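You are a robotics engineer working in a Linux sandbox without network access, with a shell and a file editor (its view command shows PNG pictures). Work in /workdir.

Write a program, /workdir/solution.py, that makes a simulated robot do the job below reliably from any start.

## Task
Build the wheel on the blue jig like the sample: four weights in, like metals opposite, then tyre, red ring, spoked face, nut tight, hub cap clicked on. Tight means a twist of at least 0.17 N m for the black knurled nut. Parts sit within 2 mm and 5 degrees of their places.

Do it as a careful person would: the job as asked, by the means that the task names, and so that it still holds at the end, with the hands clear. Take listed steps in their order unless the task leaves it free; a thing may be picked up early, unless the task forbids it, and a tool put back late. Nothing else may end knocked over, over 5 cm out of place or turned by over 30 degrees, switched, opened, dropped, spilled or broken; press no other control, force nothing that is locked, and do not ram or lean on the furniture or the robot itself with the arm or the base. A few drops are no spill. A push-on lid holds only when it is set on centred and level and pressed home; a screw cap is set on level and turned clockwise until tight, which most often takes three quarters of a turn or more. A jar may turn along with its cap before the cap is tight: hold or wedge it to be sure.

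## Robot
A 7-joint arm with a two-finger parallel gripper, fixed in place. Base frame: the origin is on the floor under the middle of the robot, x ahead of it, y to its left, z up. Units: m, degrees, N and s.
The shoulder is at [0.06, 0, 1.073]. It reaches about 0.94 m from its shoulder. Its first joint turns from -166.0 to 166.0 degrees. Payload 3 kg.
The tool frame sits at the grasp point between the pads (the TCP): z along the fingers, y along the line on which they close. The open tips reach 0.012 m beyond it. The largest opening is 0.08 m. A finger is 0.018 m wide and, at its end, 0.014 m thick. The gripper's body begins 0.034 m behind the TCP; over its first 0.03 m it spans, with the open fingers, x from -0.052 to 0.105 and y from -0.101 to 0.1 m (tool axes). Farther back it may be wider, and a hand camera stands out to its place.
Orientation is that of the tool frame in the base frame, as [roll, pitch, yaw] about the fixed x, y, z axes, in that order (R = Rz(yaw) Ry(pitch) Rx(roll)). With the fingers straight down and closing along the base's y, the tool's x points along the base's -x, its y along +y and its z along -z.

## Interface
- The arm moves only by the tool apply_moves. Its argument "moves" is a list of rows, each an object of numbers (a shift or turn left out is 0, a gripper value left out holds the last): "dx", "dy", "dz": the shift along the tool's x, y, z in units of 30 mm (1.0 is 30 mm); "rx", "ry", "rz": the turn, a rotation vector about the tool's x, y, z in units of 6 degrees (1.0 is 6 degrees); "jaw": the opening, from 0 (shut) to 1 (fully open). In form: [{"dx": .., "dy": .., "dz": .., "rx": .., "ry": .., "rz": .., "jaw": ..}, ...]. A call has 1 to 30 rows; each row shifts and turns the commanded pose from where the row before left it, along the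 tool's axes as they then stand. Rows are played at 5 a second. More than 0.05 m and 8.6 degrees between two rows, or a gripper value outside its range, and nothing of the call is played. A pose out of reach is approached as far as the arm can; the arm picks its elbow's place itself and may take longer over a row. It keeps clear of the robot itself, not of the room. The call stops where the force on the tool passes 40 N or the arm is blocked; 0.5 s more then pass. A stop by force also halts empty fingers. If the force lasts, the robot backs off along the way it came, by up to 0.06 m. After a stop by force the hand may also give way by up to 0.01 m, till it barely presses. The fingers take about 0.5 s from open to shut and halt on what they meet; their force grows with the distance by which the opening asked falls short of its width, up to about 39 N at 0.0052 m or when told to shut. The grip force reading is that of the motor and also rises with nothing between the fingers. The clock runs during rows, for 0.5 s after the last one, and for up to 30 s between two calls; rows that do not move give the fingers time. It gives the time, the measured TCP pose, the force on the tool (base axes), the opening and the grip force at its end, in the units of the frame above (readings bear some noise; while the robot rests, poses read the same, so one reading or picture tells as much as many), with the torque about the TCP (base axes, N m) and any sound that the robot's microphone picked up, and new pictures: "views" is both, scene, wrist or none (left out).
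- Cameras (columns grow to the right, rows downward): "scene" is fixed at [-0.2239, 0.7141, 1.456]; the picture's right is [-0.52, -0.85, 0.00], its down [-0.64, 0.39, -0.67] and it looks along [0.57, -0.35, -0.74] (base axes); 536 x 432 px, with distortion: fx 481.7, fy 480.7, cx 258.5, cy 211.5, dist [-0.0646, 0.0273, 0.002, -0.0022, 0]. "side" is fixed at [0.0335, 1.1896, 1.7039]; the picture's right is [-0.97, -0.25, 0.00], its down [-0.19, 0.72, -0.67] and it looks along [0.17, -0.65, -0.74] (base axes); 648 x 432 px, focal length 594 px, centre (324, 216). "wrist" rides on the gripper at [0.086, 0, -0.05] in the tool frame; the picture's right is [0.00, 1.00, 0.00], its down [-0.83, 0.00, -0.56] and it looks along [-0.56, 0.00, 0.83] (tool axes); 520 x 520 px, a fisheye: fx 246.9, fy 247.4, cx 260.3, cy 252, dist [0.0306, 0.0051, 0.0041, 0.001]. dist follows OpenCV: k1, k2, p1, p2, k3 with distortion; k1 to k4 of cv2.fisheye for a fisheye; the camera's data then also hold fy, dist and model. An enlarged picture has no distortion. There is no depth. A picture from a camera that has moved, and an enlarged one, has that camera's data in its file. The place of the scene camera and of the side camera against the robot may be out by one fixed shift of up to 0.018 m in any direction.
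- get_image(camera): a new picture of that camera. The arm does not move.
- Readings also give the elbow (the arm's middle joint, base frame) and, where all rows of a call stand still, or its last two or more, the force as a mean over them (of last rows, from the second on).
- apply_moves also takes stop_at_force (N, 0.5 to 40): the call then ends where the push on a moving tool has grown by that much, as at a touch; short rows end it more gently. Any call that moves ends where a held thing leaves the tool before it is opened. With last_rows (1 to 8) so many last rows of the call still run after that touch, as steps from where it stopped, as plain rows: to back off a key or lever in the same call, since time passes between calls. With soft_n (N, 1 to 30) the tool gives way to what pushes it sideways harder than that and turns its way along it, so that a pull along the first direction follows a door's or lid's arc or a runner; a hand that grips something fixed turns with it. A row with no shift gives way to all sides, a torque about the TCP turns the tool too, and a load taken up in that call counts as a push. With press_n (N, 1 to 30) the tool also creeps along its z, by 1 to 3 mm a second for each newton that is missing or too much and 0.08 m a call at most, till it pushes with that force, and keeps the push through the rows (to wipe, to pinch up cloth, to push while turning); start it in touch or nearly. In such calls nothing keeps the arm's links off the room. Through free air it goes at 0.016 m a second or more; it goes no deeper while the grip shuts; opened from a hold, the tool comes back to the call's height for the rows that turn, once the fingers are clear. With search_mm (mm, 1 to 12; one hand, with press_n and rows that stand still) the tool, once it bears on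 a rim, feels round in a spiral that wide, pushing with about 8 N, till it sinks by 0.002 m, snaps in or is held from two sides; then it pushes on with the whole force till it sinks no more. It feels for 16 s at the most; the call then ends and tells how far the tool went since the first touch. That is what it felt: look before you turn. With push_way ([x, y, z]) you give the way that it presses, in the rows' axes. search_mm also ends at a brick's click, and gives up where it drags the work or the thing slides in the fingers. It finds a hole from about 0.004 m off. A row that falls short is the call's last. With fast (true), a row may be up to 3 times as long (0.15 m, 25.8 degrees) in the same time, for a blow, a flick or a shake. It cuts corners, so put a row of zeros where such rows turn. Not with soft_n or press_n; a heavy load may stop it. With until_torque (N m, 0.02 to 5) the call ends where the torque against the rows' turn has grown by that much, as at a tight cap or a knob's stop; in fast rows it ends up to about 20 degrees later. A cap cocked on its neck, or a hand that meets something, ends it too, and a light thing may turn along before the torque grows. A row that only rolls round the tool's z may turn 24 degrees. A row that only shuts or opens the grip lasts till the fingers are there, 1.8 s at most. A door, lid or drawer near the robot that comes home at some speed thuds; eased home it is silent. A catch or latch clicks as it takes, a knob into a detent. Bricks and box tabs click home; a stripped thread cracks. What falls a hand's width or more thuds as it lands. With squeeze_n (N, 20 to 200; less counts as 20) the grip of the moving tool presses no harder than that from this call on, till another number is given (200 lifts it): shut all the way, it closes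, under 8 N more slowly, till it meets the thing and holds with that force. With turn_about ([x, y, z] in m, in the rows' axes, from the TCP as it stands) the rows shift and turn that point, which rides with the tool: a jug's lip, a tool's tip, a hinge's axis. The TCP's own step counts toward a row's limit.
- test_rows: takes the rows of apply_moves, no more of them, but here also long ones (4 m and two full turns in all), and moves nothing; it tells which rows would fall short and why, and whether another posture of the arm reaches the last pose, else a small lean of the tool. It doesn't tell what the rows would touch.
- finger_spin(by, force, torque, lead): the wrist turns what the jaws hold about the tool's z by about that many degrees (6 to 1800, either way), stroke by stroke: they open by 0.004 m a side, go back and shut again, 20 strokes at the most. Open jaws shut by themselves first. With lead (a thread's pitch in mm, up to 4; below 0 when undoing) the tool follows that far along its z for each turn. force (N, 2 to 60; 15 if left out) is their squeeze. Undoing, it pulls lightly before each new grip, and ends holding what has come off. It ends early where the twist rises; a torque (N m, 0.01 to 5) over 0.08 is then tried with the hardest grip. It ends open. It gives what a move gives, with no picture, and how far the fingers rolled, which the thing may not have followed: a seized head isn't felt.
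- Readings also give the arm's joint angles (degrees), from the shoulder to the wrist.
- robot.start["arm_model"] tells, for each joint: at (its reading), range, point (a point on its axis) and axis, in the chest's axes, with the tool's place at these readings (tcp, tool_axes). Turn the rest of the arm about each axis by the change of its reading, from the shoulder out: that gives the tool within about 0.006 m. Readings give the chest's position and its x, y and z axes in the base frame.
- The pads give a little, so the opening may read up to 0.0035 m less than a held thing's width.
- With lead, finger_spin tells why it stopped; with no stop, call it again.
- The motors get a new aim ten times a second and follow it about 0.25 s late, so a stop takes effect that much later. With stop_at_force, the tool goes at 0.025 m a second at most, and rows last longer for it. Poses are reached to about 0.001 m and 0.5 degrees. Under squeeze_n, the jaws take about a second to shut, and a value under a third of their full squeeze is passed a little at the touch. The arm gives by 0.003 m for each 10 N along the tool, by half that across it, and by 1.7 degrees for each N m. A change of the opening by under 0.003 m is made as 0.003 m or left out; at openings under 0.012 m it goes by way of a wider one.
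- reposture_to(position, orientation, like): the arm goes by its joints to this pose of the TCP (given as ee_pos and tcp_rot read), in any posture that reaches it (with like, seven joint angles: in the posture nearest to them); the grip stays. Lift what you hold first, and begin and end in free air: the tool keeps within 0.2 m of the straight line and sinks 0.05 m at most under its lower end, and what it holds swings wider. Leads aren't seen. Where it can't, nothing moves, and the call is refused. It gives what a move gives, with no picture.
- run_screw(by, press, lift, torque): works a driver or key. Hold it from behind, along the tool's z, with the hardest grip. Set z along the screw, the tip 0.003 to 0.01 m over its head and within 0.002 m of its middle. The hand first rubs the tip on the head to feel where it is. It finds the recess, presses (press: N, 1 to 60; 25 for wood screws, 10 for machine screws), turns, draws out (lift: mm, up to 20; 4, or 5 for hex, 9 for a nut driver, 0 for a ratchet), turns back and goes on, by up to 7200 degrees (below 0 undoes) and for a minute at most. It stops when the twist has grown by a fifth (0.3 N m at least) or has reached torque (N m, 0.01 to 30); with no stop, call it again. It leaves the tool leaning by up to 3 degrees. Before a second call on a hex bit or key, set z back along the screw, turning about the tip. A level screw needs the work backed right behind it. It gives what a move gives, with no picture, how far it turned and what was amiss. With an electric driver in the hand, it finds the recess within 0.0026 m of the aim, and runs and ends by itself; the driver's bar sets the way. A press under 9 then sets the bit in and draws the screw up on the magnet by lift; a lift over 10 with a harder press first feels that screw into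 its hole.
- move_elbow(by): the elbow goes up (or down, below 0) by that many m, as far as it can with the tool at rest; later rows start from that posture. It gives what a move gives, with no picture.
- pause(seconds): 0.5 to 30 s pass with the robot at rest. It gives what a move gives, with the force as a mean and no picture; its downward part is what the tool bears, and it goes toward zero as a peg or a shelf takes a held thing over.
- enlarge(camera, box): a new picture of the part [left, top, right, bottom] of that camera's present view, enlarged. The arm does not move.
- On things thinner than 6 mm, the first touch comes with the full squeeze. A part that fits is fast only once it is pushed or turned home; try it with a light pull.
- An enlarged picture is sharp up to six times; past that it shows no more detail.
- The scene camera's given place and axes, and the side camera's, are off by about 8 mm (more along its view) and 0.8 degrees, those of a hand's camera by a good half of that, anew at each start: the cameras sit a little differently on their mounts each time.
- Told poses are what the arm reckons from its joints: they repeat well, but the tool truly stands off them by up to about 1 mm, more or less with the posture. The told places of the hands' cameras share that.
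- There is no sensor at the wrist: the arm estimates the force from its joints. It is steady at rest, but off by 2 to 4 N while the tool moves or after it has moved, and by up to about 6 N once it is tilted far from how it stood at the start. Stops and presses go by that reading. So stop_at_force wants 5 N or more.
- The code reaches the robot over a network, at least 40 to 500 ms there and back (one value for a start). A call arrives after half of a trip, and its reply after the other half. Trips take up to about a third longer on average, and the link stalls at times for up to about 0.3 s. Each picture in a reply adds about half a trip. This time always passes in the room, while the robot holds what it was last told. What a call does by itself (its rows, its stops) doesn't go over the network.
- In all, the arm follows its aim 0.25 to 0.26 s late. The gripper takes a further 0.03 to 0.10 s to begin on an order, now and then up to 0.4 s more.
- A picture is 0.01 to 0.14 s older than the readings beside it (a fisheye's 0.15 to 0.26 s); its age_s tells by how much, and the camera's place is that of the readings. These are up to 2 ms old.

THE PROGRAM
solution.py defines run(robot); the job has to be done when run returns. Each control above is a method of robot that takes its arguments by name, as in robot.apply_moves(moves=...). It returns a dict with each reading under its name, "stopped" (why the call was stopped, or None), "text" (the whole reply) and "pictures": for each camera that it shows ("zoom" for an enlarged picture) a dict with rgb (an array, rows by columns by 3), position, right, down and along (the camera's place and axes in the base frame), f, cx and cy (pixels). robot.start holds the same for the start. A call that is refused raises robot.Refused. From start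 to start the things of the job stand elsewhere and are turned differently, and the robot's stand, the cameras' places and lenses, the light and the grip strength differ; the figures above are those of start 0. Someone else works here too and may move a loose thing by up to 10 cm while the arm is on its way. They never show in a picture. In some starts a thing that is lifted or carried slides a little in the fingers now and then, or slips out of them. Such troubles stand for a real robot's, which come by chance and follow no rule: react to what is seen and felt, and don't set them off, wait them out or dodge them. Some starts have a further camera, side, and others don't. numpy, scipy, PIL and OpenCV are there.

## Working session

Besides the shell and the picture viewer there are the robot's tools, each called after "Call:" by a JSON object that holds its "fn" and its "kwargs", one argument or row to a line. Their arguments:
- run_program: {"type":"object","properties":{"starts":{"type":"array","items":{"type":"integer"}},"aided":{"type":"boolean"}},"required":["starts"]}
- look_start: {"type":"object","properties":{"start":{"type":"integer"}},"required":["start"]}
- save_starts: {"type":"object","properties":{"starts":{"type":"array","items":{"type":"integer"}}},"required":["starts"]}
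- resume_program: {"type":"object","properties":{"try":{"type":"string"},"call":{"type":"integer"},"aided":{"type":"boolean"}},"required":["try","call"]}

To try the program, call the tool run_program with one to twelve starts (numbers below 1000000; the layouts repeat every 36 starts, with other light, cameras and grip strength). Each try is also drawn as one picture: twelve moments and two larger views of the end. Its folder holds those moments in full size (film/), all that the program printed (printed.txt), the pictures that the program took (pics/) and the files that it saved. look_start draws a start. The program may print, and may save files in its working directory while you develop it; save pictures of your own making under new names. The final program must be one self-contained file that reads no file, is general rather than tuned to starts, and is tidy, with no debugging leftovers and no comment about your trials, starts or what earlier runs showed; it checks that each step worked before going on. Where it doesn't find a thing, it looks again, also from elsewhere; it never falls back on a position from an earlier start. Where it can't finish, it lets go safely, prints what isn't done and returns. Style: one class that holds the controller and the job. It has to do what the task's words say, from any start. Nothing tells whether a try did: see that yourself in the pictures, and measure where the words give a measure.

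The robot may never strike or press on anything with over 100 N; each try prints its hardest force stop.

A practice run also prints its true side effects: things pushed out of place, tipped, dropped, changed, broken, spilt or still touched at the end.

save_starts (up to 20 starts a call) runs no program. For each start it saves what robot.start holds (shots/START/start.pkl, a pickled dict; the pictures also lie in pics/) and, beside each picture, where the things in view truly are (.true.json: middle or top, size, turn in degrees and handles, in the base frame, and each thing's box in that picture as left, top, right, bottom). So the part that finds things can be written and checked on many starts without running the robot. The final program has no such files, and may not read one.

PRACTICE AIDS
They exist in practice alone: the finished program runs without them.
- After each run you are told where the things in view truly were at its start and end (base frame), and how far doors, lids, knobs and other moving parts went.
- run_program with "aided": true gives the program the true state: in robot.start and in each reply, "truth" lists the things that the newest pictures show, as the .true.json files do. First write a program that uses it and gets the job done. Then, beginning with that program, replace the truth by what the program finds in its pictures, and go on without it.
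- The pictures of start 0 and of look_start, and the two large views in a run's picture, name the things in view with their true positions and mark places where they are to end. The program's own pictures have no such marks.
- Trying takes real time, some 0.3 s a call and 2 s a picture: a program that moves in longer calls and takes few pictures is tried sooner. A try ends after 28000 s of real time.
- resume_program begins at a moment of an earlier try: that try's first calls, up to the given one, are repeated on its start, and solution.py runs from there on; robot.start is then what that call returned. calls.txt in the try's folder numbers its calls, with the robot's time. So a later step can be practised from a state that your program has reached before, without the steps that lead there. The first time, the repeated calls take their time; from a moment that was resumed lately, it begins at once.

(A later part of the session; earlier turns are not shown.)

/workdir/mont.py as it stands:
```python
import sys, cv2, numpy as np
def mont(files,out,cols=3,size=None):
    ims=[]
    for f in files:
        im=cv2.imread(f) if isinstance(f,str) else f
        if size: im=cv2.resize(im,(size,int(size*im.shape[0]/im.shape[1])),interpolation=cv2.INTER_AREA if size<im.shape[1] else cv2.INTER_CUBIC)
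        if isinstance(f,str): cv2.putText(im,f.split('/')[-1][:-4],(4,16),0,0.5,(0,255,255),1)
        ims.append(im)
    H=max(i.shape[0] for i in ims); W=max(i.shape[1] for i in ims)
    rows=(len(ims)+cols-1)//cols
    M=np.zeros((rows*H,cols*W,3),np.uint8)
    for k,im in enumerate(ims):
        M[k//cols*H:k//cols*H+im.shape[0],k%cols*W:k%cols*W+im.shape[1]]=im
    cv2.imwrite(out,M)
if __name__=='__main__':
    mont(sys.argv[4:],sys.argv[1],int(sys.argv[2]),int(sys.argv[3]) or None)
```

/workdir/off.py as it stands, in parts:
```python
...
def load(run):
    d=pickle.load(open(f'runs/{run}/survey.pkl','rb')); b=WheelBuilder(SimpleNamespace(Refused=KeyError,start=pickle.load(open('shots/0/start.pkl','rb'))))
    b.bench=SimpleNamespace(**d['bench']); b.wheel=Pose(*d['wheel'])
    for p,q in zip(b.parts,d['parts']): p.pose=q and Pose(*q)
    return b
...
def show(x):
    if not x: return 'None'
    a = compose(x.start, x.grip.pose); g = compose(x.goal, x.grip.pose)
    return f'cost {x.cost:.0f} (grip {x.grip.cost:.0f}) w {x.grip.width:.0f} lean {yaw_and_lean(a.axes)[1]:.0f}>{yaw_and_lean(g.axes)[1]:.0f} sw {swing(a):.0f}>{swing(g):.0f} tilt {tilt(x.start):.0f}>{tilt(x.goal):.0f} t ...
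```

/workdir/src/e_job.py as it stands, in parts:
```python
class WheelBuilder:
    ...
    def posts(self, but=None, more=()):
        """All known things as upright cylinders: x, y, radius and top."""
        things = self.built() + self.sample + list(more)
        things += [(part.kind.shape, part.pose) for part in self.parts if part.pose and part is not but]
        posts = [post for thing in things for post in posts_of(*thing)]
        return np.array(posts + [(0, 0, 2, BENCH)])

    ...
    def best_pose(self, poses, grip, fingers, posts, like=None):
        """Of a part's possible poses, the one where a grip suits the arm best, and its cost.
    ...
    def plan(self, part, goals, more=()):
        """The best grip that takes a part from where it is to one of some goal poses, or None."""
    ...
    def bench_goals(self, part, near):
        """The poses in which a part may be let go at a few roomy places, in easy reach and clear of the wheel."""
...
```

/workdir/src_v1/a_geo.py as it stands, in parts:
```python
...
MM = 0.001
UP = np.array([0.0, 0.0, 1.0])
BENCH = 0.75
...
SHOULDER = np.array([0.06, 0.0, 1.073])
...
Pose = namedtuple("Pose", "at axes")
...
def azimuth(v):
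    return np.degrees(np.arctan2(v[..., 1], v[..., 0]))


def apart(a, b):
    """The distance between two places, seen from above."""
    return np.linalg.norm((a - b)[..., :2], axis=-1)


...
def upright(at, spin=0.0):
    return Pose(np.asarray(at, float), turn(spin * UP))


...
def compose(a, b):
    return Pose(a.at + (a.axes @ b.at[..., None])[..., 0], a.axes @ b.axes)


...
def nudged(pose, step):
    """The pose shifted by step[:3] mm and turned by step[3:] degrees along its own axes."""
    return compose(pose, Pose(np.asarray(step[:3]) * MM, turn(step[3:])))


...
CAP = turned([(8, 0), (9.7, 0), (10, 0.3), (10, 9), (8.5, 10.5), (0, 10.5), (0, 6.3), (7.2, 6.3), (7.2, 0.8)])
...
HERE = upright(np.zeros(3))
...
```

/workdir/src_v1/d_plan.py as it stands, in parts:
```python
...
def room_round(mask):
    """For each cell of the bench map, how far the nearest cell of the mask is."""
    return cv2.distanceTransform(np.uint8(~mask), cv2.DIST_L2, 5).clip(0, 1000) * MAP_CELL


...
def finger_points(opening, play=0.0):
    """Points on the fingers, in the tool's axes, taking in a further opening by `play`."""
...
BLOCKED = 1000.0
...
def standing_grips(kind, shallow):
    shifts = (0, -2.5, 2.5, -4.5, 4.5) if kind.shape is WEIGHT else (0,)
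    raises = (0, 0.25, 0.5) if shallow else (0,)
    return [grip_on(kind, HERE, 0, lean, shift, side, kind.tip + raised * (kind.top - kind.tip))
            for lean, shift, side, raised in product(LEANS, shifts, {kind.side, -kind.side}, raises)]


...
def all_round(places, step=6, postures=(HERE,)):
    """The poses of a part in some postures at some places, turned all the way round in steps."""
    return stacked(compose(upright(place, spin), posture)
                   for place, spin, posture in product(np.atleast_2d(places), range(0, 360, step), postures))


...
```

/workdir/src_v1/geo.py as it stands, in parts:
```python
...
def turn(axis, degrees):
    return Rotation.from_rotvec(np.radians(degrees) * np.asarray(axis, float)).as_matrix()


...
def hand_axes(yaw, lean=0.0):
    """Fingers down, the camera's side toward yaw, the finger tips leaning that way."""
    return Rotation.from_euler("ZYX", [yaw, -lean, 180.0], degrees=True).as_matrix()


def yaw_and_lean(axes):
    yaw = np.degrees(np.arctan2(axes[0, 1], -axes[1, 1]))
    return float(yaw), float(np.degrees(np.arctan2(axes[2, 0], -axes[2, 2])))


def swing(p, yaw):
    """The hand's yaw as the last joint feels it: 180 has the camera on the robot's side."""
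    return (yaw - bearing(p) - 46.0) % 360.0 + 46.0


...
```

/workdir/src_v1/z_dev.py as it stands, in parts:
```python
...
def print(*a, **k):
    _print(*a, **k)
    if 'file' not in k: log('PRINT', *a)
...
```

Call:
{"fn": "run_program", "kwargs": {
  "starts": [6012,6015,6018,6021,6024,6033,6036,6037,6039,6042,6045,6046]
}}

```text
start 6012: the program ran to its end; ended at 428 s after 305 calls; force stops 0; side effects: none; picture: runs/079_start6012/film.png
truly, at the start (base frame, m): brass wheel weight middle [0.173, 0.458, 0.763], turned -21.0 degrees; brass wheel weight middle [0.138, 0.459, 0.763], turned -23.0 degrees; steel wheel weight middle [0.09, 0.588, 0.763], turned 64.0 degrees; steel wheel weight middle [0.076, 0.662, 0.763], turned -133.0 degrees; knobbly crawler tyre middle [0.269, 0.558, 0.768], turned 152.0 degrees; red bead ring middle [0.124, 0.526, 0.754], turned 13.0 degrees; spoked wheel face middle [0.149, 0.605, 0.754], turned 4.0 degrees; black knurled nut middle [0.396, 0.509, 0.757], turned 124.0 degrees; yellow hub cap middle [0.43, 0.441, 0.755], turned -138.0 degrees
truly, at the end (base frame, m): brass wheel weight middle [0.412, 0.62, 0.794], turned -35.0 degrees; brass wheel weight middle [0.379, 0.62, 0.794], turned -50.0 degrees; steel wheel weight middle [0.396, 0.635, 0.794], turned -55.0 degrees; steel wheel weight middle [0.395, 0.604, 0.794], turned 92.0 degrees; knobbly crawler tyre middle [0.396, 0.62, 0.794], turned 146.0 degrees; red bead ring middle [0.396, 0.62, 0.812], turned -9.0 degrees; spoked wheel face middle [0.396, 0.62, 0.816], turned -20.0 degrees; black knurled nut middle [0.395, 0.62, 0.827], turned 100.0 degrees; yellow hub cap middle [0.395, 0.62, 0.836], turned -129.0 degrees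; grey rim barrel middle [0.395, 0.62, 0.799], turned 0.0 degrees; wooden weight block middle [0.257, 0.658, 0.756], turned 0.0 degrees; sample sign middle [0.56, 0.575, 0.763], turned 0.0 degrees; finished sample wheel middle [0.56, 0.67, 0.788], turned 0.0 degrees; steel parts dish middle [0.28, 0.785, 0.771], turned 0.0 degrees; parts scale tare button middle [0.555, 0.784, 0.769], slid to -0.0 (shut 0.0, open 0.002); parts scale middle [0.5, 0.87, 0.759], turned 0.0 degrees
truly, parts that move: top amber parts case right latch turns from 0 (shut) to 90 (open) degrees: -0 at the start, -0 to -0 on the way, -0 at the end; middle amber parts case right latch turns from 0 (shut) to 90 (open) degrees: -0 at the start, -0 to -0 on the way, -0 at the end; parts scale tare button slides from 0 (shut) to 2 (open) mm: -0 at the start, -0 to -0 on the way, -0 at the end
The wheel is built.

start 6015: the program ran to its end; ended at 433 s after 312 calls; force stops 0; side effects: none; picture: runs/079_start6015/film.png
truly, at the start (base frame, m): brass wheel weight middle [0.213, 0.805, 0.763], turned 95.0 degrees; brass wheel weight middle [0.174, 0.676, 0.763], turned 172.0 degrees; steel wheel weight middle [0.312, 0.485, 0.763], turned 60.0 degrees; steel wheel weight middle [0.146, 0.583, 0.763], turned 63.0 degrees; knobbly crawler tyre middle [0.325, 0.584, 0.768], turned -4.0 degrees; red bead ring middle [0.218, 0.549, 0.754], turned 19.0 degrees; spoked wheel face middle [0.076, 0.602, 0.754], turned 109.0 degrees; black knurled nut middle [0.233, 0.624, 0.757], turned 157.0 degrees; yellow hub cap middle [0.61, 0.543, 0.755], turned 55.0 degrees
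truly, at the end (base frame, m): brass wheel weight middle [0.461, 0.67, 0.794], turned 43.0 degrees; brass wheel weight middle [0.43, 0.67, 0.794], turned 153.0 degrees; steel wheel weight middle [0.446, 0.686, 0.794], turned -40.0 degrees; steel wheel weight middle [0.445, 0.655, 0.794], turned -39.0 degrees; knobbly crawler tyre middle [0.446, 0.67, 0.794], turned -14.0 degrees; red bead ring middle [0.446, 0.669, 0.812], turned 6.0 degrees; spoked wheel face middle [0.446, 0.67, 0.816], turned 80.0 degrees; black knurled nut middle [0.445, 0.67, 0.827], turned 71.0 degrees; yellow hub cap middle [0.445, 0.67, 0.836], turned 72.0 degrees; grey rim barrel middle [0.445, 0.67, 0.799], turned 0.0 degrees; wooden weight block middle [0.307, 0.708, 0.756], turned 0.0 degrees; sample sign middle [0.61, 0.625, 0.763], turned 0.0 degrees; finished sample wheel middle [0.61, 0.72, 0.788], turned 0.0 degrees; steel parts dish middle [0.33, 0.835, 0.771], turned 0.0 degrees; parts scale tare button middle [0.605, 0.834, 0.769], slid to -0.0 (shut 0.0, open 0.002); parts scale middle [0.55, 0.92, 0.759], turned 0.0 degrees
truly, parts that move: brake knob turns from -120 (shut) to 120 (open) degrees: -0 at the start, -0 to -0 on the way, -0 at the end; throttle rate knob turns from -120 (shut) to 120 (open) degrees: -0 at the start, -0 to -0 on the way, -0 at the end; parts scale tare button slides from 0 (shut) to 2 (open) mm: -0 at the start, -0 to -0 on the way, -0 at the end
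The wheel is built.

start 6018: the program ran to its end; ended at 497 s after 336 calls; force stops 0; side effects: none; picture: runs/079_start6018/film.png
truly, at the start (base frame, m): brass wheel weight middle [0.043, 0.732, 0.763], turned 5.0 degrees; brass wheel weight middle [0.201, 0.483, 0.763], turned -30.0 degrees; steel wheel weight middle [0.227, 0.681, 0.756], turned -176.0 degrees; steel wheel weight middle [0.259, 0.489, 0.763], turned 69.0 degrees; knobbly crawler tyre middle [0.274, 0.568, 0.768], turned 2.0 degrees; red bead ring middle [0.083, 0.65, 0.754], turned -140.0 degrees; spoked wheel face middle [0.173, 0.558, 0.754], turned -16.0 degrees; black knurled nut middle [0.168, 0.803, 0.757], turned 101.0 degrees; yellow hub cap middle [0.511, 0.552, 0.755], turned -109.0 degrees; wooden weight block middle [0.25, 0.722, 0.756], turned -3.0 degrees
truly, at the end (base frame, m): brass wheel weight middle [0.411, 0.671, 0.794], turned -68.0 degrees; brass wheel weight middle [0.379, 0.671, 0.794], turned -40.0 degrees; steel wheel weight middle [0.395, 0.655, 0.794], turned -140.0 degrees; steel wheel weight middle [0.395, 0.686, 0.794], turned -39.0 degrees; knobbly crawler tyre middle [0.395, 0.67, 0.794], turned -7.0 degrees; red bead ring middle [0.395, 0.671, 0.812], turned -167.0 degrees; spoked wheel face middle [0.395, 0.671, 0.816], turned -33.0 degrees; black knurled nut middle [0.395, 0.67, 0.827], turned -28.0 degrees; yellow hub cap middle [0.395, 0.67, 0.836], turned -95.0 degrees; grey rim barrel middle [0.395, 0.67, 0.799], turned 0.0 degrees; wooden weight block middle [0.25, 0.722, 0.756], turned -3.0 degrees; sample sign middle [0.56, 0.625, 0.763], turned 0.0 degrees; finished sample wheel middle [0.56, 0.72, 0.788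], turned 0.0 degrees; steel parts dish middle [0.28, 0.835, 0.771], turned 0.0 degrees; parts scale tare button middle [0.555, 0.834, 0.769], slid to -0.0 (shut 0.0, open 0.002); parts scale middle [0.5, 0.92, 0.759], turned 0.0 degrees
truly, parts that move: brake knob turns from -120 (shut) to 120 (open) degrees: -0 at the start, -0 to -0 on the way, -0 at the end; parts scale tare button slides from 0 (shut) to 2 (open) mm: -0 at the start, -0 to -0 on the way, -0 at the end
The wheel is built.

start 6021: the program ran to its end; ended at 472 s after 321 calls; force stops 0; side effects: none; picture: runs/079_start6021/film.png
truly, at the start (base frame, m): brass wheel weight middle [0.288, 0.684, 0.763], turned 67.0 degrees; brass wheel weight middle [0.14, 0.593, 0.763], turned -170.0 degrees; steel wheel weight middle [0.199, 0.542, 0.763], turned 127.0 degrees; steel wheel weight middle [0.264, 0.655, 0.763], turned 100.0 degrees; knobbly crawler tyre middle [0.281, 0.568, 0.768], turned -2.0 degrees; red bead ring middle [0.014, 0.59, 0.754], turned -39.0 degrees; spoked wheel face middle [0.135, 0.669, 0.754], turned 22.0 degrees; black knurled nut middle [0.485, 0.616, 0.757], turned 148.0 degrees; yellow hub cap middle [0.368, 0.502, 0.755], turned 4.0 degrees
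truly, at the end (base frame, m): brass wheel weight middle [0.411, 0.669, 0.794], turned 14.0 degrees; brass wheel weight middle [0.379, 0.67, 0.794], turned 168.0 degrees; steel wheel weight middle [0.395, 0.654, 0.794], turned 6.0 degrees; steel wheel weight middle [0.395, 0.686, 0.794], turned -4.0 degrees; knobbly crawler tyre middle [0.395, 0.67, 0.794], turned -7.0 degrees; red bead ring middle [0.396, 0.67, 0.812], turned -74.0 degrees; spoked wheel face middle [0.395, 0.67, 0.816], turned -4.0 degrees; black knurled nut middle [0.395, 0.67, 0.827], turned 73.0 degrees; yellow hub cap middle [0.395, 0.67, 0.836], turned 11.0 degrees; grey rim barrel middle [0.395, 0.67, 0.799], turned 0.0 degrees; wooden weight block middle [0.257, 0.708, 0.756], turned 0.0 degrees; sample sign middle [0.56, 0.625, 0.763], turned 0.0 degrees; finished sample wheel middle [0.56, 0.72, 0.788], turned 0.0 degrees; steel parts dish middle [0.28, 0.835, 0.771], turned 0.0 degrees; parts scale tare button middle [0.555, 0.834, 0.769], slid to -0.0 (shut 0.0, open 0.002); parts scale middle [0.5, 0.92, 0.759], turned 0.0 degrees
truly, parts that move: top amber parts case right latch turns from 0 (shut) to 90 (open) degrees: -0 at the start, -0 to -0 on the way, -0 at the end; parts scale tare button slides from 0 (shut) to 2 (open) mm: -0 at the start, -0 to -0 on the way, -0 at the end
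Trying again: the steel weight slipped out of the fingers
The wheel is built.

start 6024: the program ran to its end; ended at 476 s after 325 calls; force stops 0; side effects: none; picture: runs/079_start6024/film.png
truly, at the start (base frame, m): brass wheel weight middle [0.262, 0.41, 0.763], turned 54.0 degrees; brass wheel weight middle [0.135, 0.408, 0.763], turned -114.0 degrees; steel wheel weight middle [0.274, 0.608, 0.767], turned 0.0 degrees; steel wheel weight middle [0.208, 0.639, 0.763], turned -12.0 degrees; knobbly crawler tyre middle [0.285, 0.509, 0.768], turned 16.0 degrees; red bead ring middle [0.12, 0.599, 0.754], turned -59.0 degrees; spoked wheel face middle [0.068, 0.468, 0.754], turned 18.0 degrees; black knurled nut middle [0.492, 0.465, 0.757], turned -114.0 degrees; yellow hub cap middle [0.483, 0.595, 0.755], turned 5.0 degrees; fresh cell middle [0.041, 0.7, 0.759], turned 0.0 degrees; fresh cell middle [0.06, 0.7, 0.759], turned 0.0 degrees; fresh cell middle [0.079, 0.7, 0.759], turned 0.0 degrees; cell tray middle [0.07, 0.7, 0.759], turned 0.0 degrees; fresh cell middle [0.098, 0.7, 0.759], turned 0.0 degrees; wooden weight block middle [0.257, 0.608, 0.756], turned 0.0 degrees
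truly, at the end (base frame, m): brass wheel weight middle [0.411, 0.57, 0.794], turned 61.0 degrees; brass wheel weight middle [0.379, 0.57, 0.794], turned -20.0 degrees; steel wheel weight middle [0.395, 0.586, 0.794], turned -129.0 degrees; steel wheel weight middle [0.395, 0.554, 0.794], turned -13.0 degrees; knobbly crawler tyre middle [0.396, 0.57, 0.794], turned 9.0 degrees; red bead ring middle [0.396, 0.57, 0.812], turned -86.0 degrees; spoked wheel face middle [0.395, 0.57, 0.816], turned -23.0 degrees; black knurled nut middle [0.395, 0.57, 0.827], turned -164.0 degrees; yellow hub cap middle [0.395, 0.57, 0.836], turned 133.0 degrees; grey rim barrel middle [0.395, 0.57, 0.799], turned 0.0 degrees; wooden weight block middle [0.257, 0.608, 0.756], turned 0.0 degrees; sample sign middle [0.56, 0.525, 0.763], turned 0.0 degrees; finished sample wheel middle [0.56, 0.62, 0.788], turned 0.0 degrees; steel parts dish middle [0.28, 0.735, 0.771], turned 0.0 degrees; parts scale tare button middle [0.555, 0.734, 0.769], slid to -0.0 (shut 0.0, open 0.002); parts scale middle [0.5, 0.82, 0.759], turned 0.0 degrees
truly, parts that move: top amber parts case right latch turns from 0 (shut) to 90 (open) degrees: -0 at the start, -0 to -0 on the way, -0 at the end; middle amber parts case right latch turns from 0 (shut) to 90 (open) degrees: -0 at the start, -0 to -0 on the way, -0 at the end; parts scale tare button slides from 0 (shut) to 2 (open) mm: -0 at the start, -0 to -0 on the way, -0 at the end
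The wheel is built.

start 6033: the program ran to its end; ended at 483 s after 338 calls; force stops 0; side effects: none; picture: runs/079_start6033/film.png
truly, at the start (base frame, m): brass wheel weight middle [0.207, 0.568, 0.763], turned -10.0 degrees; brass wheel weight middle [0.114, 0.632, 0.763], turned 2.0 degrees; steel wheel weight middle [0.141, 0.732, 0.763], turned 58.0 degrees; steel wheel weight middle [0.183, 0.599, 0.763], turned 50.0 degrees; knobbly crawler tyre middle [0.299, 0.588, 0.768], turned 47.0 degrees; red bead ring middle [0.041, 0.656, 0.754], turned 153.0 degrees; spoked wheel face middle [0.184, 0.678, 0.754], turned -178.0 degrees; black knurled nut middle [0.083, 0.741, 0.757], turned 103.0 degrees; yellow hub cap middle [0.481, 0.717, 0.755], turned 16.0 degrees
truly, at the end (base frame, m): brass wheel weight middle [0.379, 0.721, 0.794], turned -2.0 degrees; brass wheel weight middle [0.411, 0.72, 0.794], turned -19.0 degrees; steel wheel weight middle [0.395, 0.705, 0.794], turned -31.0 degrees; steel wheel weight middle [0.395, 0.736, 0.794], turned 129.0 degrees; knobbly crawler tyre middle [0.395, 0.72, 0.794], turned 39.0 degrees; red bead ring middle [0.395, 0.721, 0.812], turned 146.0 degrees; spoked wheel face middle [0.396, 0.72, 0.816], turned 148.0 degrees; black knurled nut middle [0.395, 0.72, 0.827], turned 4.0 degrees; yellow hub cap middle [0.395, 0.72, 0.836], turned -10.0 degrees; grey rim barrel middle [0.395, 0.72, 0.799], turned 0.0 degrees; wooden weight block middle [0.257, 0.758, 0.756], turned 0.0 degrees; sample sign middle [0.56, 0.675, 0.763], turned 0.0 degrees; finished sample wheel middle [0.56, 0.77, 0.788], turned 0.0 degrees; steel parts dish middle [0.28, 0.885, 0.771], turned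 0.0 degrees; parts scale tare button middle [0.555, 0.884, 0.769], slid to -0.0 (shut 0.0, open 0.002); parts scale middle [0.5, 0.97, 0.759], turned 0.0 degrees
truly, parts that move: brake knob turns from -120 (shut) to 120 (open) degrees: -0 at the start, -0 to -0 on the way, -0 at the end; throttle rate knob turns from -120 (shut) to 120 (open) degrees: -0 at the start, -0 to -0 on the way, -0 at the end; steering rate knob turns from -120 (shut) to 120 (open) degrees: -0 at the start, -0 to -0 on the way, -0 at the end; parts scale tare button slides from 0 (shut) to 2 (open) mm: -0 at the start, -0 to -0 on the way, -0 at the end
Trying again: the tyre slipped out of the fingers
The wheel is built.

start 6036: the program ran to its end; ended at 216 s after 146 calls; force stops 0; side effects: none; picture: runs/079_start6036/film.png
truly, at the start (base frame, m): brass wheel weight middle [0.174, 0.577, 0.763], turned 126.0 degrees; brass wheel weight middle [0.18, 0.489, 0.763], turned -146.0 degrees; steel wheel weight middle [0.066, 0.59, 0.763], turned 142.0 degrees; steel wheel weight middle [0.088, 0.669, 0.763], turned -162.0 degrees; knobbly crawler tyre middle [0.269, 0.556, 0.768], turned -94.0 degrees; red bead ring middle [0.115, 0.506, 0.754], turned 158.0 degrees; spoked wheel face middle [0.159, 0.632, 0.754], turned -163.0 degrees; black knurled nut middle [0.116, 0.567, 0.757], turned 80.0 degrees; yellow hub cap middle [0.429, 0.778, 0.755], turned 147.0 degrees; grey rim barrel middle [0.395, 0.67, 0.799], turned 0.0 degrees; wooden weight block middle [0.257, 0.708, 0.756], turned 0.0 degrees
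truly, at the end (base frame, m): brass wheel weight middle [0.174, 0.577, 0.763], turned 126.0 degrees; brass wheel weight middle [0.18, 0.489, 0.763], turned -146.0 degrees; steel wheel weight middle [0.066, 0.59, 0.763], turned 142.0 degrees; steel wheel weight middle [0.088, 0.669, 0.763], turned -162.0 degrees; knobbly crawler tyre middle [0.269, 0.556, 0.768], turned -94.0 degrees; red bead ring middle [0.115, 0.506, 0.754], turned 158.0 degrees; spoked wheel face middle [0.159, 0.632, 0.754], turned -163.0 degrees; black knurled nut middle [0.116, 0.567, 0.757], turned 80.0 degrees; yellow hub cap middle [0.5, 0.779, 0.755], turned 135.0 degrees; grey rim barrel middle [0.395, 0.67, 0.799], turned 0.0 degrees; finished sample wheel middle [0.56, 0.72, 0.788], turned 0.0 degrees; sample sign middle [0.56, 0.625, 0.763], turned 0.0 degrees; parts scale tare button middle [0.555, 0.834, 0.769], slid to -0.0 (shut 0.0, open 0.002); wooden weight block middle [0.257, 0.708, 0.756], turned 0.0 degrees; steel parts dish middle [0.28, 0.835, 0.771], turned 0.0 degrees; parts scale middle [0.5, 0.92, 0.759], turned 0.0 degrees
truly, parts that move: brake knob turns from -120 (shut) to 120 (open) degrees: -0 at the start, -0 to -0 on the way, -0 at the end; parts scale tare button slides from 0 (shut) to 2 (open) mm: -0 at the start, -0 to -0 on the way, -0 at the end
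Trying again: the hub cap is no longer where it was
Trying again: no grip took the hub cap where it was
Trying again: no grip took the hub cap where it was
Trying again: no grip took the hub cap where it was
Trying again: no grip took the hub cap where it was
Trying again: no grip took the hub cap where it was
Trying again: no grip took the hub cap where it was
Giving up: no grip took the hub cap where it was
Not done: brass weight, brass weight, steel weight, steel weight, tyre, red ring, spoked face, nut, hub cap

start 6037: the program ran to its end; ended at 524 s after 327 calls; force stops 0; side effects: none; picture: runs/079_start6037/film.png
truly, at the start (base frame, m): brass wheel weight middle [0.139, 0.512, 0.763], turned 28.0 degrees; brass wheel weight middle [0.208, 0.643, 0.763], turned -78.0 degrees; steel wheel weight middle [0.238, 0.471, 0.763], turned 2.0 degrees; steel wheel weight middle [0.173, 0.456, 0.763], turned 30.0 degrees; knobbly crawler tyre middle [0.329, 0.506, 0.768], turned 59.0 degrees; red bead ring middle [0.114, 0.657, 0.754], turned 0.0 degrees; spoked wheel face middle [0.199, 0.525, 0.754], turned -89.0 degrees; black knurled nut middle [0.53, 0.465, 0.757], turned 109.0 degrees; yellow hub cap middle [0.594, 0.459, 0.755], turned 33.0 degrees; brake knob middle [-0.174, 0.766, 0.909], turned to -0.0 degrees (shut -120.0, open 120.0); steering rate knob middle [-0.193, 0.778, 0.919], turned to -0.0 degrees (shut -120.0, open 120.0); throttle rate knob middle [-0.183, 0.794, 0.919], turned to -0.0 degrees (shut -120.0, open 120.0); transmitter middle [-0.22, 0.805, 0.846], turned -31.0 degrees; fresh cell middle [0.091, 0.75, 0.759], turned 0.0 degrees
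truly, at the end (base frame, m): brass wheel weight middle [0.429, 0.621, 0.794], turned 12.0 degrees; brass wheel weight middle [0.461, 0.62, 0.794], turned -92.0 degrees; steel wheel weight middle [0.445, 0.636, 0.794], turned -94.0 degrees; steel wheel weight middle [0.445, 0.604, 0.794], turned -75.0 degrees; knobbly crawler tyre middle [0.446, 0.62, 0.794], turned 56.0 degrees; red bead ring middle [0.446, 0.62, 0.812], turned -48.0 degrees; spoked wheel face middle [0.445, 0.62, 0.816], turned -112.0 degrees; black knurled nut middle [0.445, 0.62, 0.827], turned 60.0 degrees; yellow hub cap middle [0.445, 0.62, 0.836], turned 49.0 degrees; grey rim barrel middle [0.445, 0.62, 0.799], turned 0.0 degrees; wooden weight block middle [0.307, 0.658, 0.756], turned 0.0 degrees; sample sign middle [0.61, 0.575, 0.763], turned 0.0 degrees; finished sample wheel middle [0.61, 0.67, 0.788], turned 0.0 degrees; steel parts dish middle [0.33, 0.785, 0.771], turned 0.0 degrees; parts scale tare button middle [0.605, 0.784, 0.769], slid to -0.0 (shut 0.0, open 0.002); parts scale middle [0.55, 0.87, 0.759], turned 0.0 degrees
truly, parts that move: brake knob turns from -120 (shut) to 120 (open) degrees: -0 at the start, -0 to -0 on the way, -0 at the end; steering rate knob turns from -120 (shut) to 120 (open) degrees: -0 at the start, -0 to -0 on the way, -0 at the end; throttle rate knob turns from -120 (shut) to 120 (open) degrees: -0 at the start, -0 to -0 on the way, -0 at the end; top amber parts case right latch turns from 0 (shut) to 90 (open) degrees: -0 at the start, -0 to -0 on the way, -0 at the end; middle amber parts case right latch turns from 0 (shut) to 90 (open) degrees: -0 at the start, -0 to -0 on the way, -0 at the end; parts scale tare button slides from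 0 (shut) to 2 (open) mm: -0 at the start, -0 to -0 on the way, -0 at the end
The wheel is built.

start 6039: the program ran to its end; ended at 962 s after 467 calls; force stops 1, the hardest at 40 N; side effects: none; picture: runs/079_start6039/film.png
truly, at the start (base frame, m): brass wheel weight middle [0.312, 0.684, 0.763], turned 133.0 degrees; brass wheel weight middle [0.346, 0.623, 0.763], turned -21.0 degrees; steel wheel weight middle [0.381, 0.709, 0.763], turned 151.0 degrees; steel wheel weight middle [0.458, 0.758, 0.767], turned 0.0 degrees; knobbly crawler tyre middle [0.421, 0.629, 0.768], turned 5.0 degrees; red bead ring middle [0.273, 0.574, 0.754], turned -64.0 degrees; spoked wheel face middle [0.288, 0.749, 0.754], turned 60.0 degrees; black knurled nut middle [0.235, 0.68, 0.757], turned -94.0 degrees; yellow hub cap middle [0.374, 0.542, 0.755], turned -100.0 degrees; fresh cell middle [0.192, 0.85, 0.759], turned 0.0 degrees
truly, at the end (base frame, m): brass wheel weight middle [0.53, 0.72, 0.794], turned 133.0 degrees; brass wheel weight middle [0.562, 0.72, 0.794], turned -1.0 degrees; steel wheel weight middle [0.545, 0.704, 0.794], turned -150.0 degrees; steel wheel weight middle [0.546, 0.736, 0.794], turned 48.0 degrees; knobbly crawler tyre middle [0.546, 0.72, 0.794], turned 9.0 degrees; red bead ring middle [0.545, 0.72, 0.812], turned -23.0 degrees; spoked wheel face middle [0.545, 0.72, 0.816], turned 55.0 degrees; black knurled nut middle [0.545, 0.72, 0.827], turned -103.0 degrees; yellow hub cap middle [0.545, 0.72, 0.836], turned -48.0 degrees; grey rim barrel middle [0.545, 0.72, 0.799], turned -1.0 degrees; wooden weight block middle [0.408, 0.757, 0.756], turned -1.0 degrees; sample sign middle [0.71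, 0.675, 0.763], turned 0.0 degrees; finished sample wheel middle [0.71, 0.77, 0.788], turned 0.0 degrees; steel parts dish middle [0.43, 0.885, 0.771], turned 0.0 degrees; parts scale tare button middle [0.705, 0.884, 0.769], slid to -0.0 (shut 0.0, open 0.002); parts scale middle [0.65, 0.97, 0.759], turned 0.0 degrees
truly, parts that move: brake knob turns from -120 (shut) to 120 (open) degrees: -0 at the start, -0 to -0 on the way, -0 at the end; throttle rate knob turns from -120 (shut) to 120 (open) degrees: -0 at the start, -0 to -0 on the way, -0 at the end; steering rate knob turns from -120 (shut) to 120 (open) degrees: -0 at the start, -0 to -0 on the way, -0 at the end; throttle trim knob turns from -120 (shut) to 120 (open) degrees: -0 at the start, -0 to -0 on the way, -0 at the end; steering trim knob turns from -120 (shut) to 120 (open) degrees: -0 at the start, -0 to -0 on the way, -0 at the end; parts scale tare button slides from 0 (shut) to 2 (open) mm: -0 at the start, -0 to -0 on the way, -0 at the end
Trying again: the hand was stopped while it turned the nut
The wheel is built.

start 6042: the program ran to its end; ended at 467 s after 318 calls; force stops 0; side effects: none; picture: runs/079_start6042/film.png
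truly, at the start (base frame, m): brass wheel weight middle [0.435, 0.366, 0.763], turned -51.0 degrees; brass wheel weight middle [0.483, 0.223, 0.763], turned -14.0 degrees; steel wheel weight middle [0.512, 0.104, 0.763], turned 15.0 degrees; steel wheel weight middle [0.405, 0.34, 0.763], turned -136.0 degrees; knobbly crawler tyre middle [0.57, 0.192, 0.768], turned -61.0 degrees; red bead ring middle [0.476, 0.318, 0.754], turned -93.0 degrees; spoked wheel face middle [0.527, 0.4, 0.754], turned -42.0 degrees; black knurled nut middle [0.654, 0.108, 0.757], turned 105.0 degrees; yellow hub cap middle [0.401, 0.275, 0.755], turned -149.0 degrees; grey rim barrel middle [0.718, 0.159, 0.799], turned -45.0 degrees; wooden weight block middle [0.647, 0.284, 0.756], turned -45.0 degrees; sample sign middle [0.803, 0.011, 0.763], turned -45.0 degrees
truly, at the end (base frame, m): brass wheel weight middle [0.707, 0.17, 0.794], turned -80.0 degrees; brass wheel weight middle [0.729, 0.147, 0.794], turned -24.0 degrees; steel wheel weight middle [0.729, 0.17, 0.794], turned -70.0 degrees; steel wheel weight middle [0.707, 0.148, 0.794], turned 103.0 degrees; knobbly crawler tyre middle [0.718, 0.158, 0.794], turned -69.0 degrees; red bead ring middle [0.718, 0.158, 0.812], turned -117.0 degrees; spoked wheel face middle [0.718, 0.158, 0.816], turned -78.0 degrees; black knurled nut middle [0.718, 0.159, 0.827], turned -21.0 degrees; yellow hub cap middle [0.718, 0.159, 0.836], turned -173.0 degrees; grey rim barrel middle [0.718, 0.159, 0.799], turned -45.0 degrees; wooden weight block middle [0.647, 0.284, 0.756], turned -45.0 degrees; sample sign middle [0.803, 0.011, 0.763], turned -45.0 degrees; finished sample wheel middle [0.87, 0.078, 0.788], turned -45.0 degrees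; steel parts dish middle [0.753, 0.357, 0.771], turned -45.0 degrees; parts scale tare button middle [0.947, 0.162, 0.769], slid to -0.0 (shut 0.0, open 0.002); parts scale middle [0.969, 0.262, 0.759], turned -45.0 degrees
truly, parts that move: brake knob turns from -120 (shut) to 120 (open) degrees: -0 at the start, -0 to -0 on the way, -0 at the end; top amber parts case right latch turns from 0 (shut) to 90 (open) degrees: -0 at the start, -0 to -0 on the way, -0 at the end; middle amber parts case right latch turns from 0 (shut) to 90 (open) degrees: -0 at the start, -0 to -0 on the way, -0 at the end; parts scale tare button slides from 0 (shut) to 2 (open) mm: -0 at the start, -0 to -0 on the way, -0 at the end
Trying again: the red ring is no longer where it was
The wheel is built.

start 6045: the program ran to its end; ended at 633 s after 379 calls; force stops 0; side effects: none; picture: runs/079_start6045/film.png
truly, at the start (base frame, m): brass wheel weight middle [0.324, 0.597, 0.763], turned 53.0 degrees; brass wheel weight middle [0.323, 0.682, 0.763], turned -128.0 degrees; steel wheel weight middle [0.273, 0.664, 0.763], turned -25.0 degrees; steel wheel weight middle [0.429, 0.686, 0.763], turned -45.0 degrees; knobbly crawler tyre middle [0.438, 0.544, 0.768], turned 1.0 degrees; red bead ring middle [0.259, 0.485, 0.754], turned -112.0 degrees; spoked wheel face middle [0.266, 0.609, 0.754], turned 173.0 degrees; black knurled nut middle [0.559, 0.727, 0.757], turned -89.0 degrees; yellow hub cap middle [0.357, 0.519, 0.755], turned -81.0 degrees
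truly, at the end (base frame, m): brass wheel weight middle [0.561, 0.62, 0.794], turned 59.0 degrees; brass wheel weight middle [0.529, 0.621, 0.794], turned -133.0 degrees; steel wheel weight middle [0.545, 0.605, 0.794], turned -111.0 degrees; steel wheel weight middle [0.545, 0.636, 0.794], turned 157.0 degrees; knobbly crawler tyre middle [0.544, 0.62, 0.794], turned 4.0 degrees; red bead ring middle [0.545, 0.62, 0.812], turned -130.0 degrees; spoked wheel face middle [0.545, 0.62, 0.816], turned 148.0 degrees; black knurled nut middle [0.545, 0.62, 0.827], turned 160.0 degrees; yellow hub cap middle [0.545, 0.62, 0.836], turned -91.0 degrees; grey rim barrel middle [0.545, 0.62, 0.799], turned 0.0 degrees; wooden weight block middle [0.407, 0.658, 0.756], turned 0.0 degrees; sample sign middle [0.71, 0.575, 0.763], turned 0.0 degrees; finished sample wheel middle [0.71, 0.67, 0.788], turned 0.0 degrees; steel parts dish middle [0.43, 0.785, 0.771], turned 0.0 degrees; parts scale tare button middle [0.705, 0.784, 0.769], slid to -0.0 (shut 0.0, open 0.002); fresh cell middle [0.248, 0.75, 0.759], turned 0.0 degrees
truly, parts that move: brake knob turns from -120 (shut) to 120 (open) degrees: -0 at the start, -0 to -0 on the way, -0 at the end; steering rate knob turns from -120 (shut) to 120 (open) degrees: -0 at the start, -0 to -0 on the way, -0 at the end; top amber parts case right latch turns from 0 (shut) to 90 (open) degrees: -0 at the start, -0 to -0 on the way, -0 at the end; parts scale tare button slides from 0 (shut) to 2 (open) mm: -0 at the start, -0 to -0 on the way, -0 at the end
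Trying again: the tyre is no longer where it was
The wheel is built.

start 6046: the program ran to its end; ended at 561 s after 317 calls; force stops 0; side effects: none; picture: runs/079_start6046/film.png
truly, at the start (base frame, m): brass wheel weight middle [0.441, 0.614, 0.763], turned 143.0 degrees; brass wheel weight middle [0.34, 0.575, 0.763], turned -106.0 degrees; steel wheel weight middle [0.406, 0.594, 0.763], turned -96.0 degrees; steel wheel weight middle [0.32, 0.529, 0.763], turned 167.0 degrees; knobbly crawler tyre middle [0.393, 0.472, 0.768], turned -1.0 degrees; red bead ring middle [0.231, 0.551, 0.754], turned -121.0 degrees; spoked wheel face middle [0.273, 0.668, 0.754], turned -91.0 degrees; black knurled nut middle [0.636, 0.585, 0.757], turned -140.0 degrees; yellow hub cap middle [0.524, 0.463, 0.755], turned -70.0 degrees; brake knob middle [-0.074, 0.766, 0.909], turned to -0.0 degrees (shut -120.0, open 120.0); steering rate knob middle [-0.093, 0.778, 0.919], turned to -0.0 degrees (shut -120.0, open 120.0); steering trim knob middle [-0.112, 0.789, 0.929], turned to -0.0 degrees (shut -120.0, open 120.0); throttle rate knob middle [-0.083, 0.794, 0.919], turned to -0.0 degrees (shut -120.0, open 120.0); throttle trim knob middle [-0.103, 0.806, 0.929], turned to -0.0 degrees (shut -120.0, open 120.0); bind button middle [-0.145, 0.795, 0.899], slid to -0.0 (shut 0.0, open 0.002); transmitter power switch middle [-0.164, 0.806, 0.899], slid to 0.0 (shut 0.0, open 0.005)
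truly, at the end (base frame, m): brass wheel weight middle [0.561, 0.62, 0.794], turned 137.0 degrees; brass wheel weight middle [0.53, 0.62, 0.794], turned -110.0 degrees; steel wheel weight middle [0.546, 0.636, 0.794], turned 176.0 degrees; steel wheel weight middle [0.545, 0.604, 0.794], turned 77.0 degrees; knobbly crawler tyre middle [0.546, 0.62, 0.794], turned -6.0 degrees; red bead ring middle [0.545, 0.619, 0.812], turned -142.0 degrees; spoked wheel face middle [0.545, 0.62, 0.816], turned -81.0 degrees; black knurled nut middle [0.545, 0.62, 0.827], turned 24.0 degrees; yellow hub cap middle [0.545, 0.62, 0.836], turned -65.0 degrees; grey rim barrel middle [0.545, 0.62, 0.799], turned 0.0 degrees; wooden weight block middle [0.407, 0.658, 0.756], turned 0.0 degrees; sample sign middle [0.71, 0.575, 0.763], turned 0.0 degrees; finished sample wheel middle [0.71, 0.67, 0.788], turned 0.0 degrees; steel parts dish middle [0.43, 0.785, 0.771], turned 0.0 degrees; parts scale tare button middle [0.705, 0.784, 0.769], slid to -0.0 (shut 0.0, open 0.002); fresh cell middle [0.248, 0.75, 0.759], turned 0.0 degrees
truly, parts that move: brake knob turns from -120 (shut) to 120 (open) degrees: -0 at the start, -0 to -0 on the way, -0 at the end; steering rate knob turns from -120 (shut) to 120 (open) degrees: -0 at the start, -0 to -0 on the way, -0 at the end; steering trim knob turns from -120 (shut) to 120 (open) degrees: -0 at the start, -0 to -0 on the way, -0 at the end; throttle rate knob turns from -120 (shut) to 120 (open) degrees: -0 at the start, -0 to -0 on the way, -0 at the end; throttle trim knob turns from -120 (shut) to 120 (open) degrees: -0 at the start, -0 to -0 on the way, -0 at the end; bind button slides from 0 (shut) to 2 (open) mm: -0 at the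 start, -0 to -0 on the way, -0 at the end; transmitter power switch slides from 0 (shut) to 5 (open) mm: 0 at the start, 0 to 0 on the way, 0 at the end; top amber parts case right latch turns from 0 (shut) to 90 (open) degrees: -0 at the start, -0 to -0 on the way, -0 at the end
The wheel is built.
```

View /workdir/runs/079_start6036/film.png

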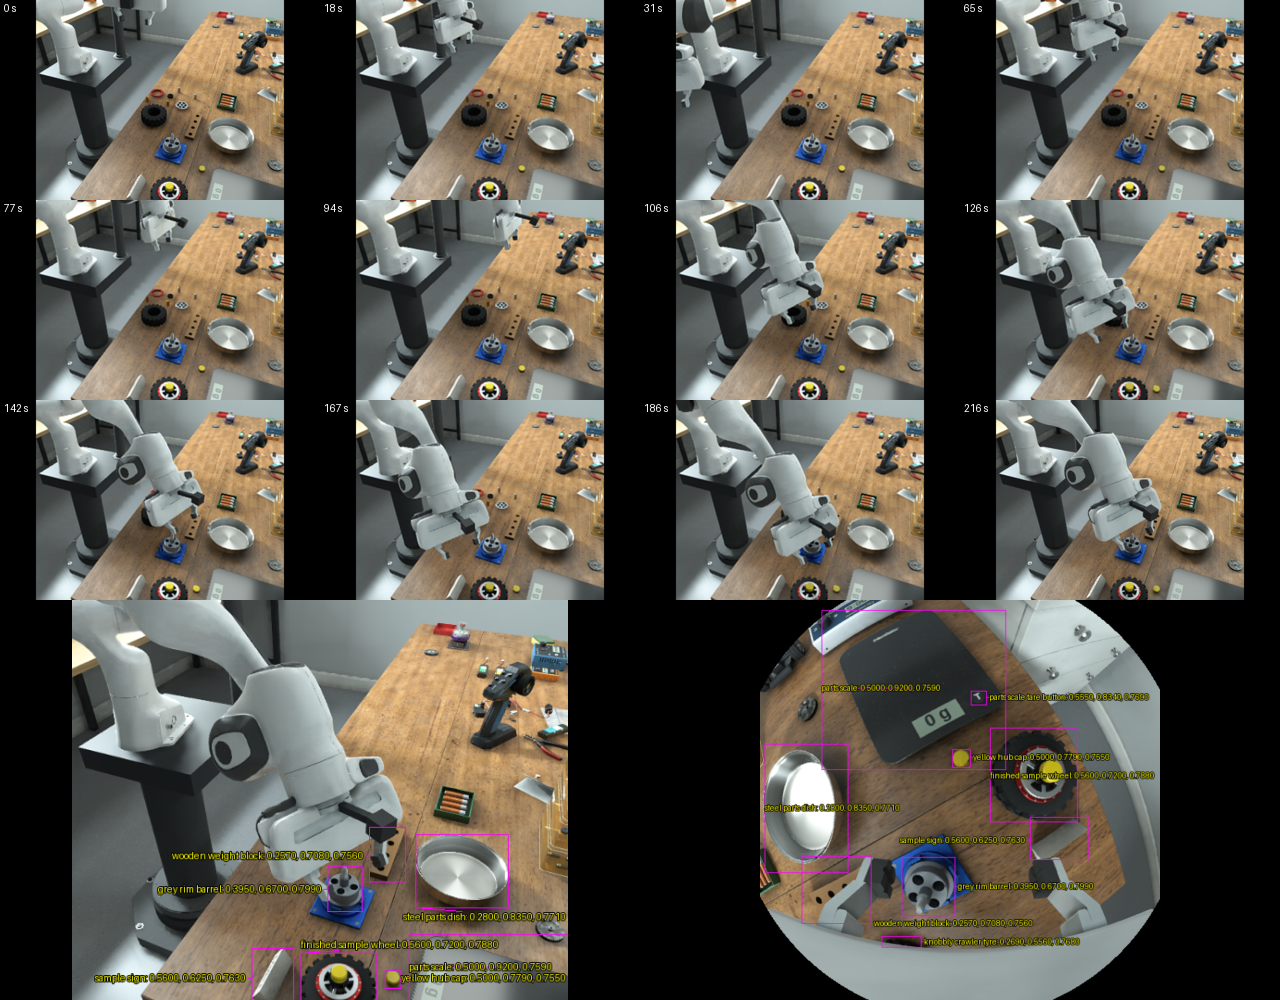

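```bash
cd /workdir && cat > t64.py <<'E'
exec(open('off.py').read())
import time
def setup(run, at, key='cap'):
    b=load(run); b.bench.rim_room=room_round(b.bench.heights>0.04)
    spin=azimuth(b.wheel.axes[:,0]); spin=0 if abs(spin)<20 else -45
    place=np.r_[(b.wheel.at+turn(spin*UP)@np.array([165,50,0])*MM)[:2],BENCH]
    b.sample=[(p.kind.shape,compose(upright(place),p.seat)) for p in b.parts]
    part=[p for p in b.parts if p.key==key][0]; part.pose=upright(np.r_[at,BENCH]); return b,part
if __name__=='__main__':
    b,part=setup('073_start240',(0.5,0.779)); print(b.wheel.at, apart(part.pose.at,SHOULDER))
    print(show(b.plan(part,b.bench_goals(part,part.pose.at))))
    place=part.pose.at+CAP.height*UP; posts=b.posts(part)
    for roll in (0,-8,8,-16,16,-24,24):
        row=[]
        for lean in (17,24,30,36,40,44,50):
            axes=hand_axes(0,lean)@turn((roll,0,0)); pts=finger_points(0)@axes.T
            grip=Pose(-pts[pts[:,2]<pts[:,2].min()+0.1*MM].mean(0),axes)
            pose,cost=b.best_pose(all_round(place),grip,finger_points(0),posts)
            row.append(f'{lean}:{cost:.0f}@{swing(compose(pose,grip)):.0f}')
        print('tip',roll,row)
    for roll in (0,-7,7,-14,14,-20,20):
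        best=(1e9,)
        starts=compose(part.pose,all_round(np.zeros(3),6,[nudged(HERE,(0,0,abs(roll)*2.5/7,roll,0,0))]))
        for g in standing_grips(part.kind,True):
            if g.cost<BLOCKED:
                s,c=b.best_pose(starts,g.pose,finger_points(g.width*MM,9*MM),posts); t=compose(s,g.pose)
                best=min(best,(round(c+g.cost),round(g.cost),round(g.held,1),round(swing(t)),round(yaw_and_lean(t.axes)[1])))
        print('grip',roll,best)
E
python3 t64.py
```

```text
[0.4 0.7 0.8] 0.8946736835293637
None
tip 0 ['17:inf@300', '24:inf@300', '30:inf@300', '36:inf@299', '40:inf@299', '44:12075@353', '50:inf@299']
tip -8 ['17:inf@298', '24:inf@297', '30:inf@296', '36:inf@295', '40:inf@295', '44:1846@337', '50:28@330']
tip 8 ['17:inf@302', '24:inf@302', '30:inf@303', '36:inf@304', '40:inf@304', '44:21013@358', '50:inf@305']
tip -16 ['17:inf@295', '24:inf@293', '30:inf@292', '36:inf@290', '40:3552@356', '44:37@349', '50:inf@287']
tip 16 ['17:inf@304', '24:inf@306', '30:inf@307', '36:inf@309', '40:23256@351', '44:16859@340', '50:inf@311']
tip -24 ['17:inf@293', '24:inf@290', '30:inf@287', '36:inf@285', '40:1339@362', '44:43@349', '50:inf@280']
tip 24 ['17:inf@307', '24:inf@310', '30:inf@312', '36:inf@314', '40:17705@339', '44:37192@376', '50:inf@318']Traceback (most recent call last):
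  File "/workdir/t64.py", line 27, in <module>
    best=min(best,(round(c+g.cost),round(g.cost),round(g.held,1),round(swing(t)),round(yaw_and_lean(t.axes)[1])))
                   ~~~~~^^^^^^^^^^
OverflowError: cannot convert float infinity to integer
```

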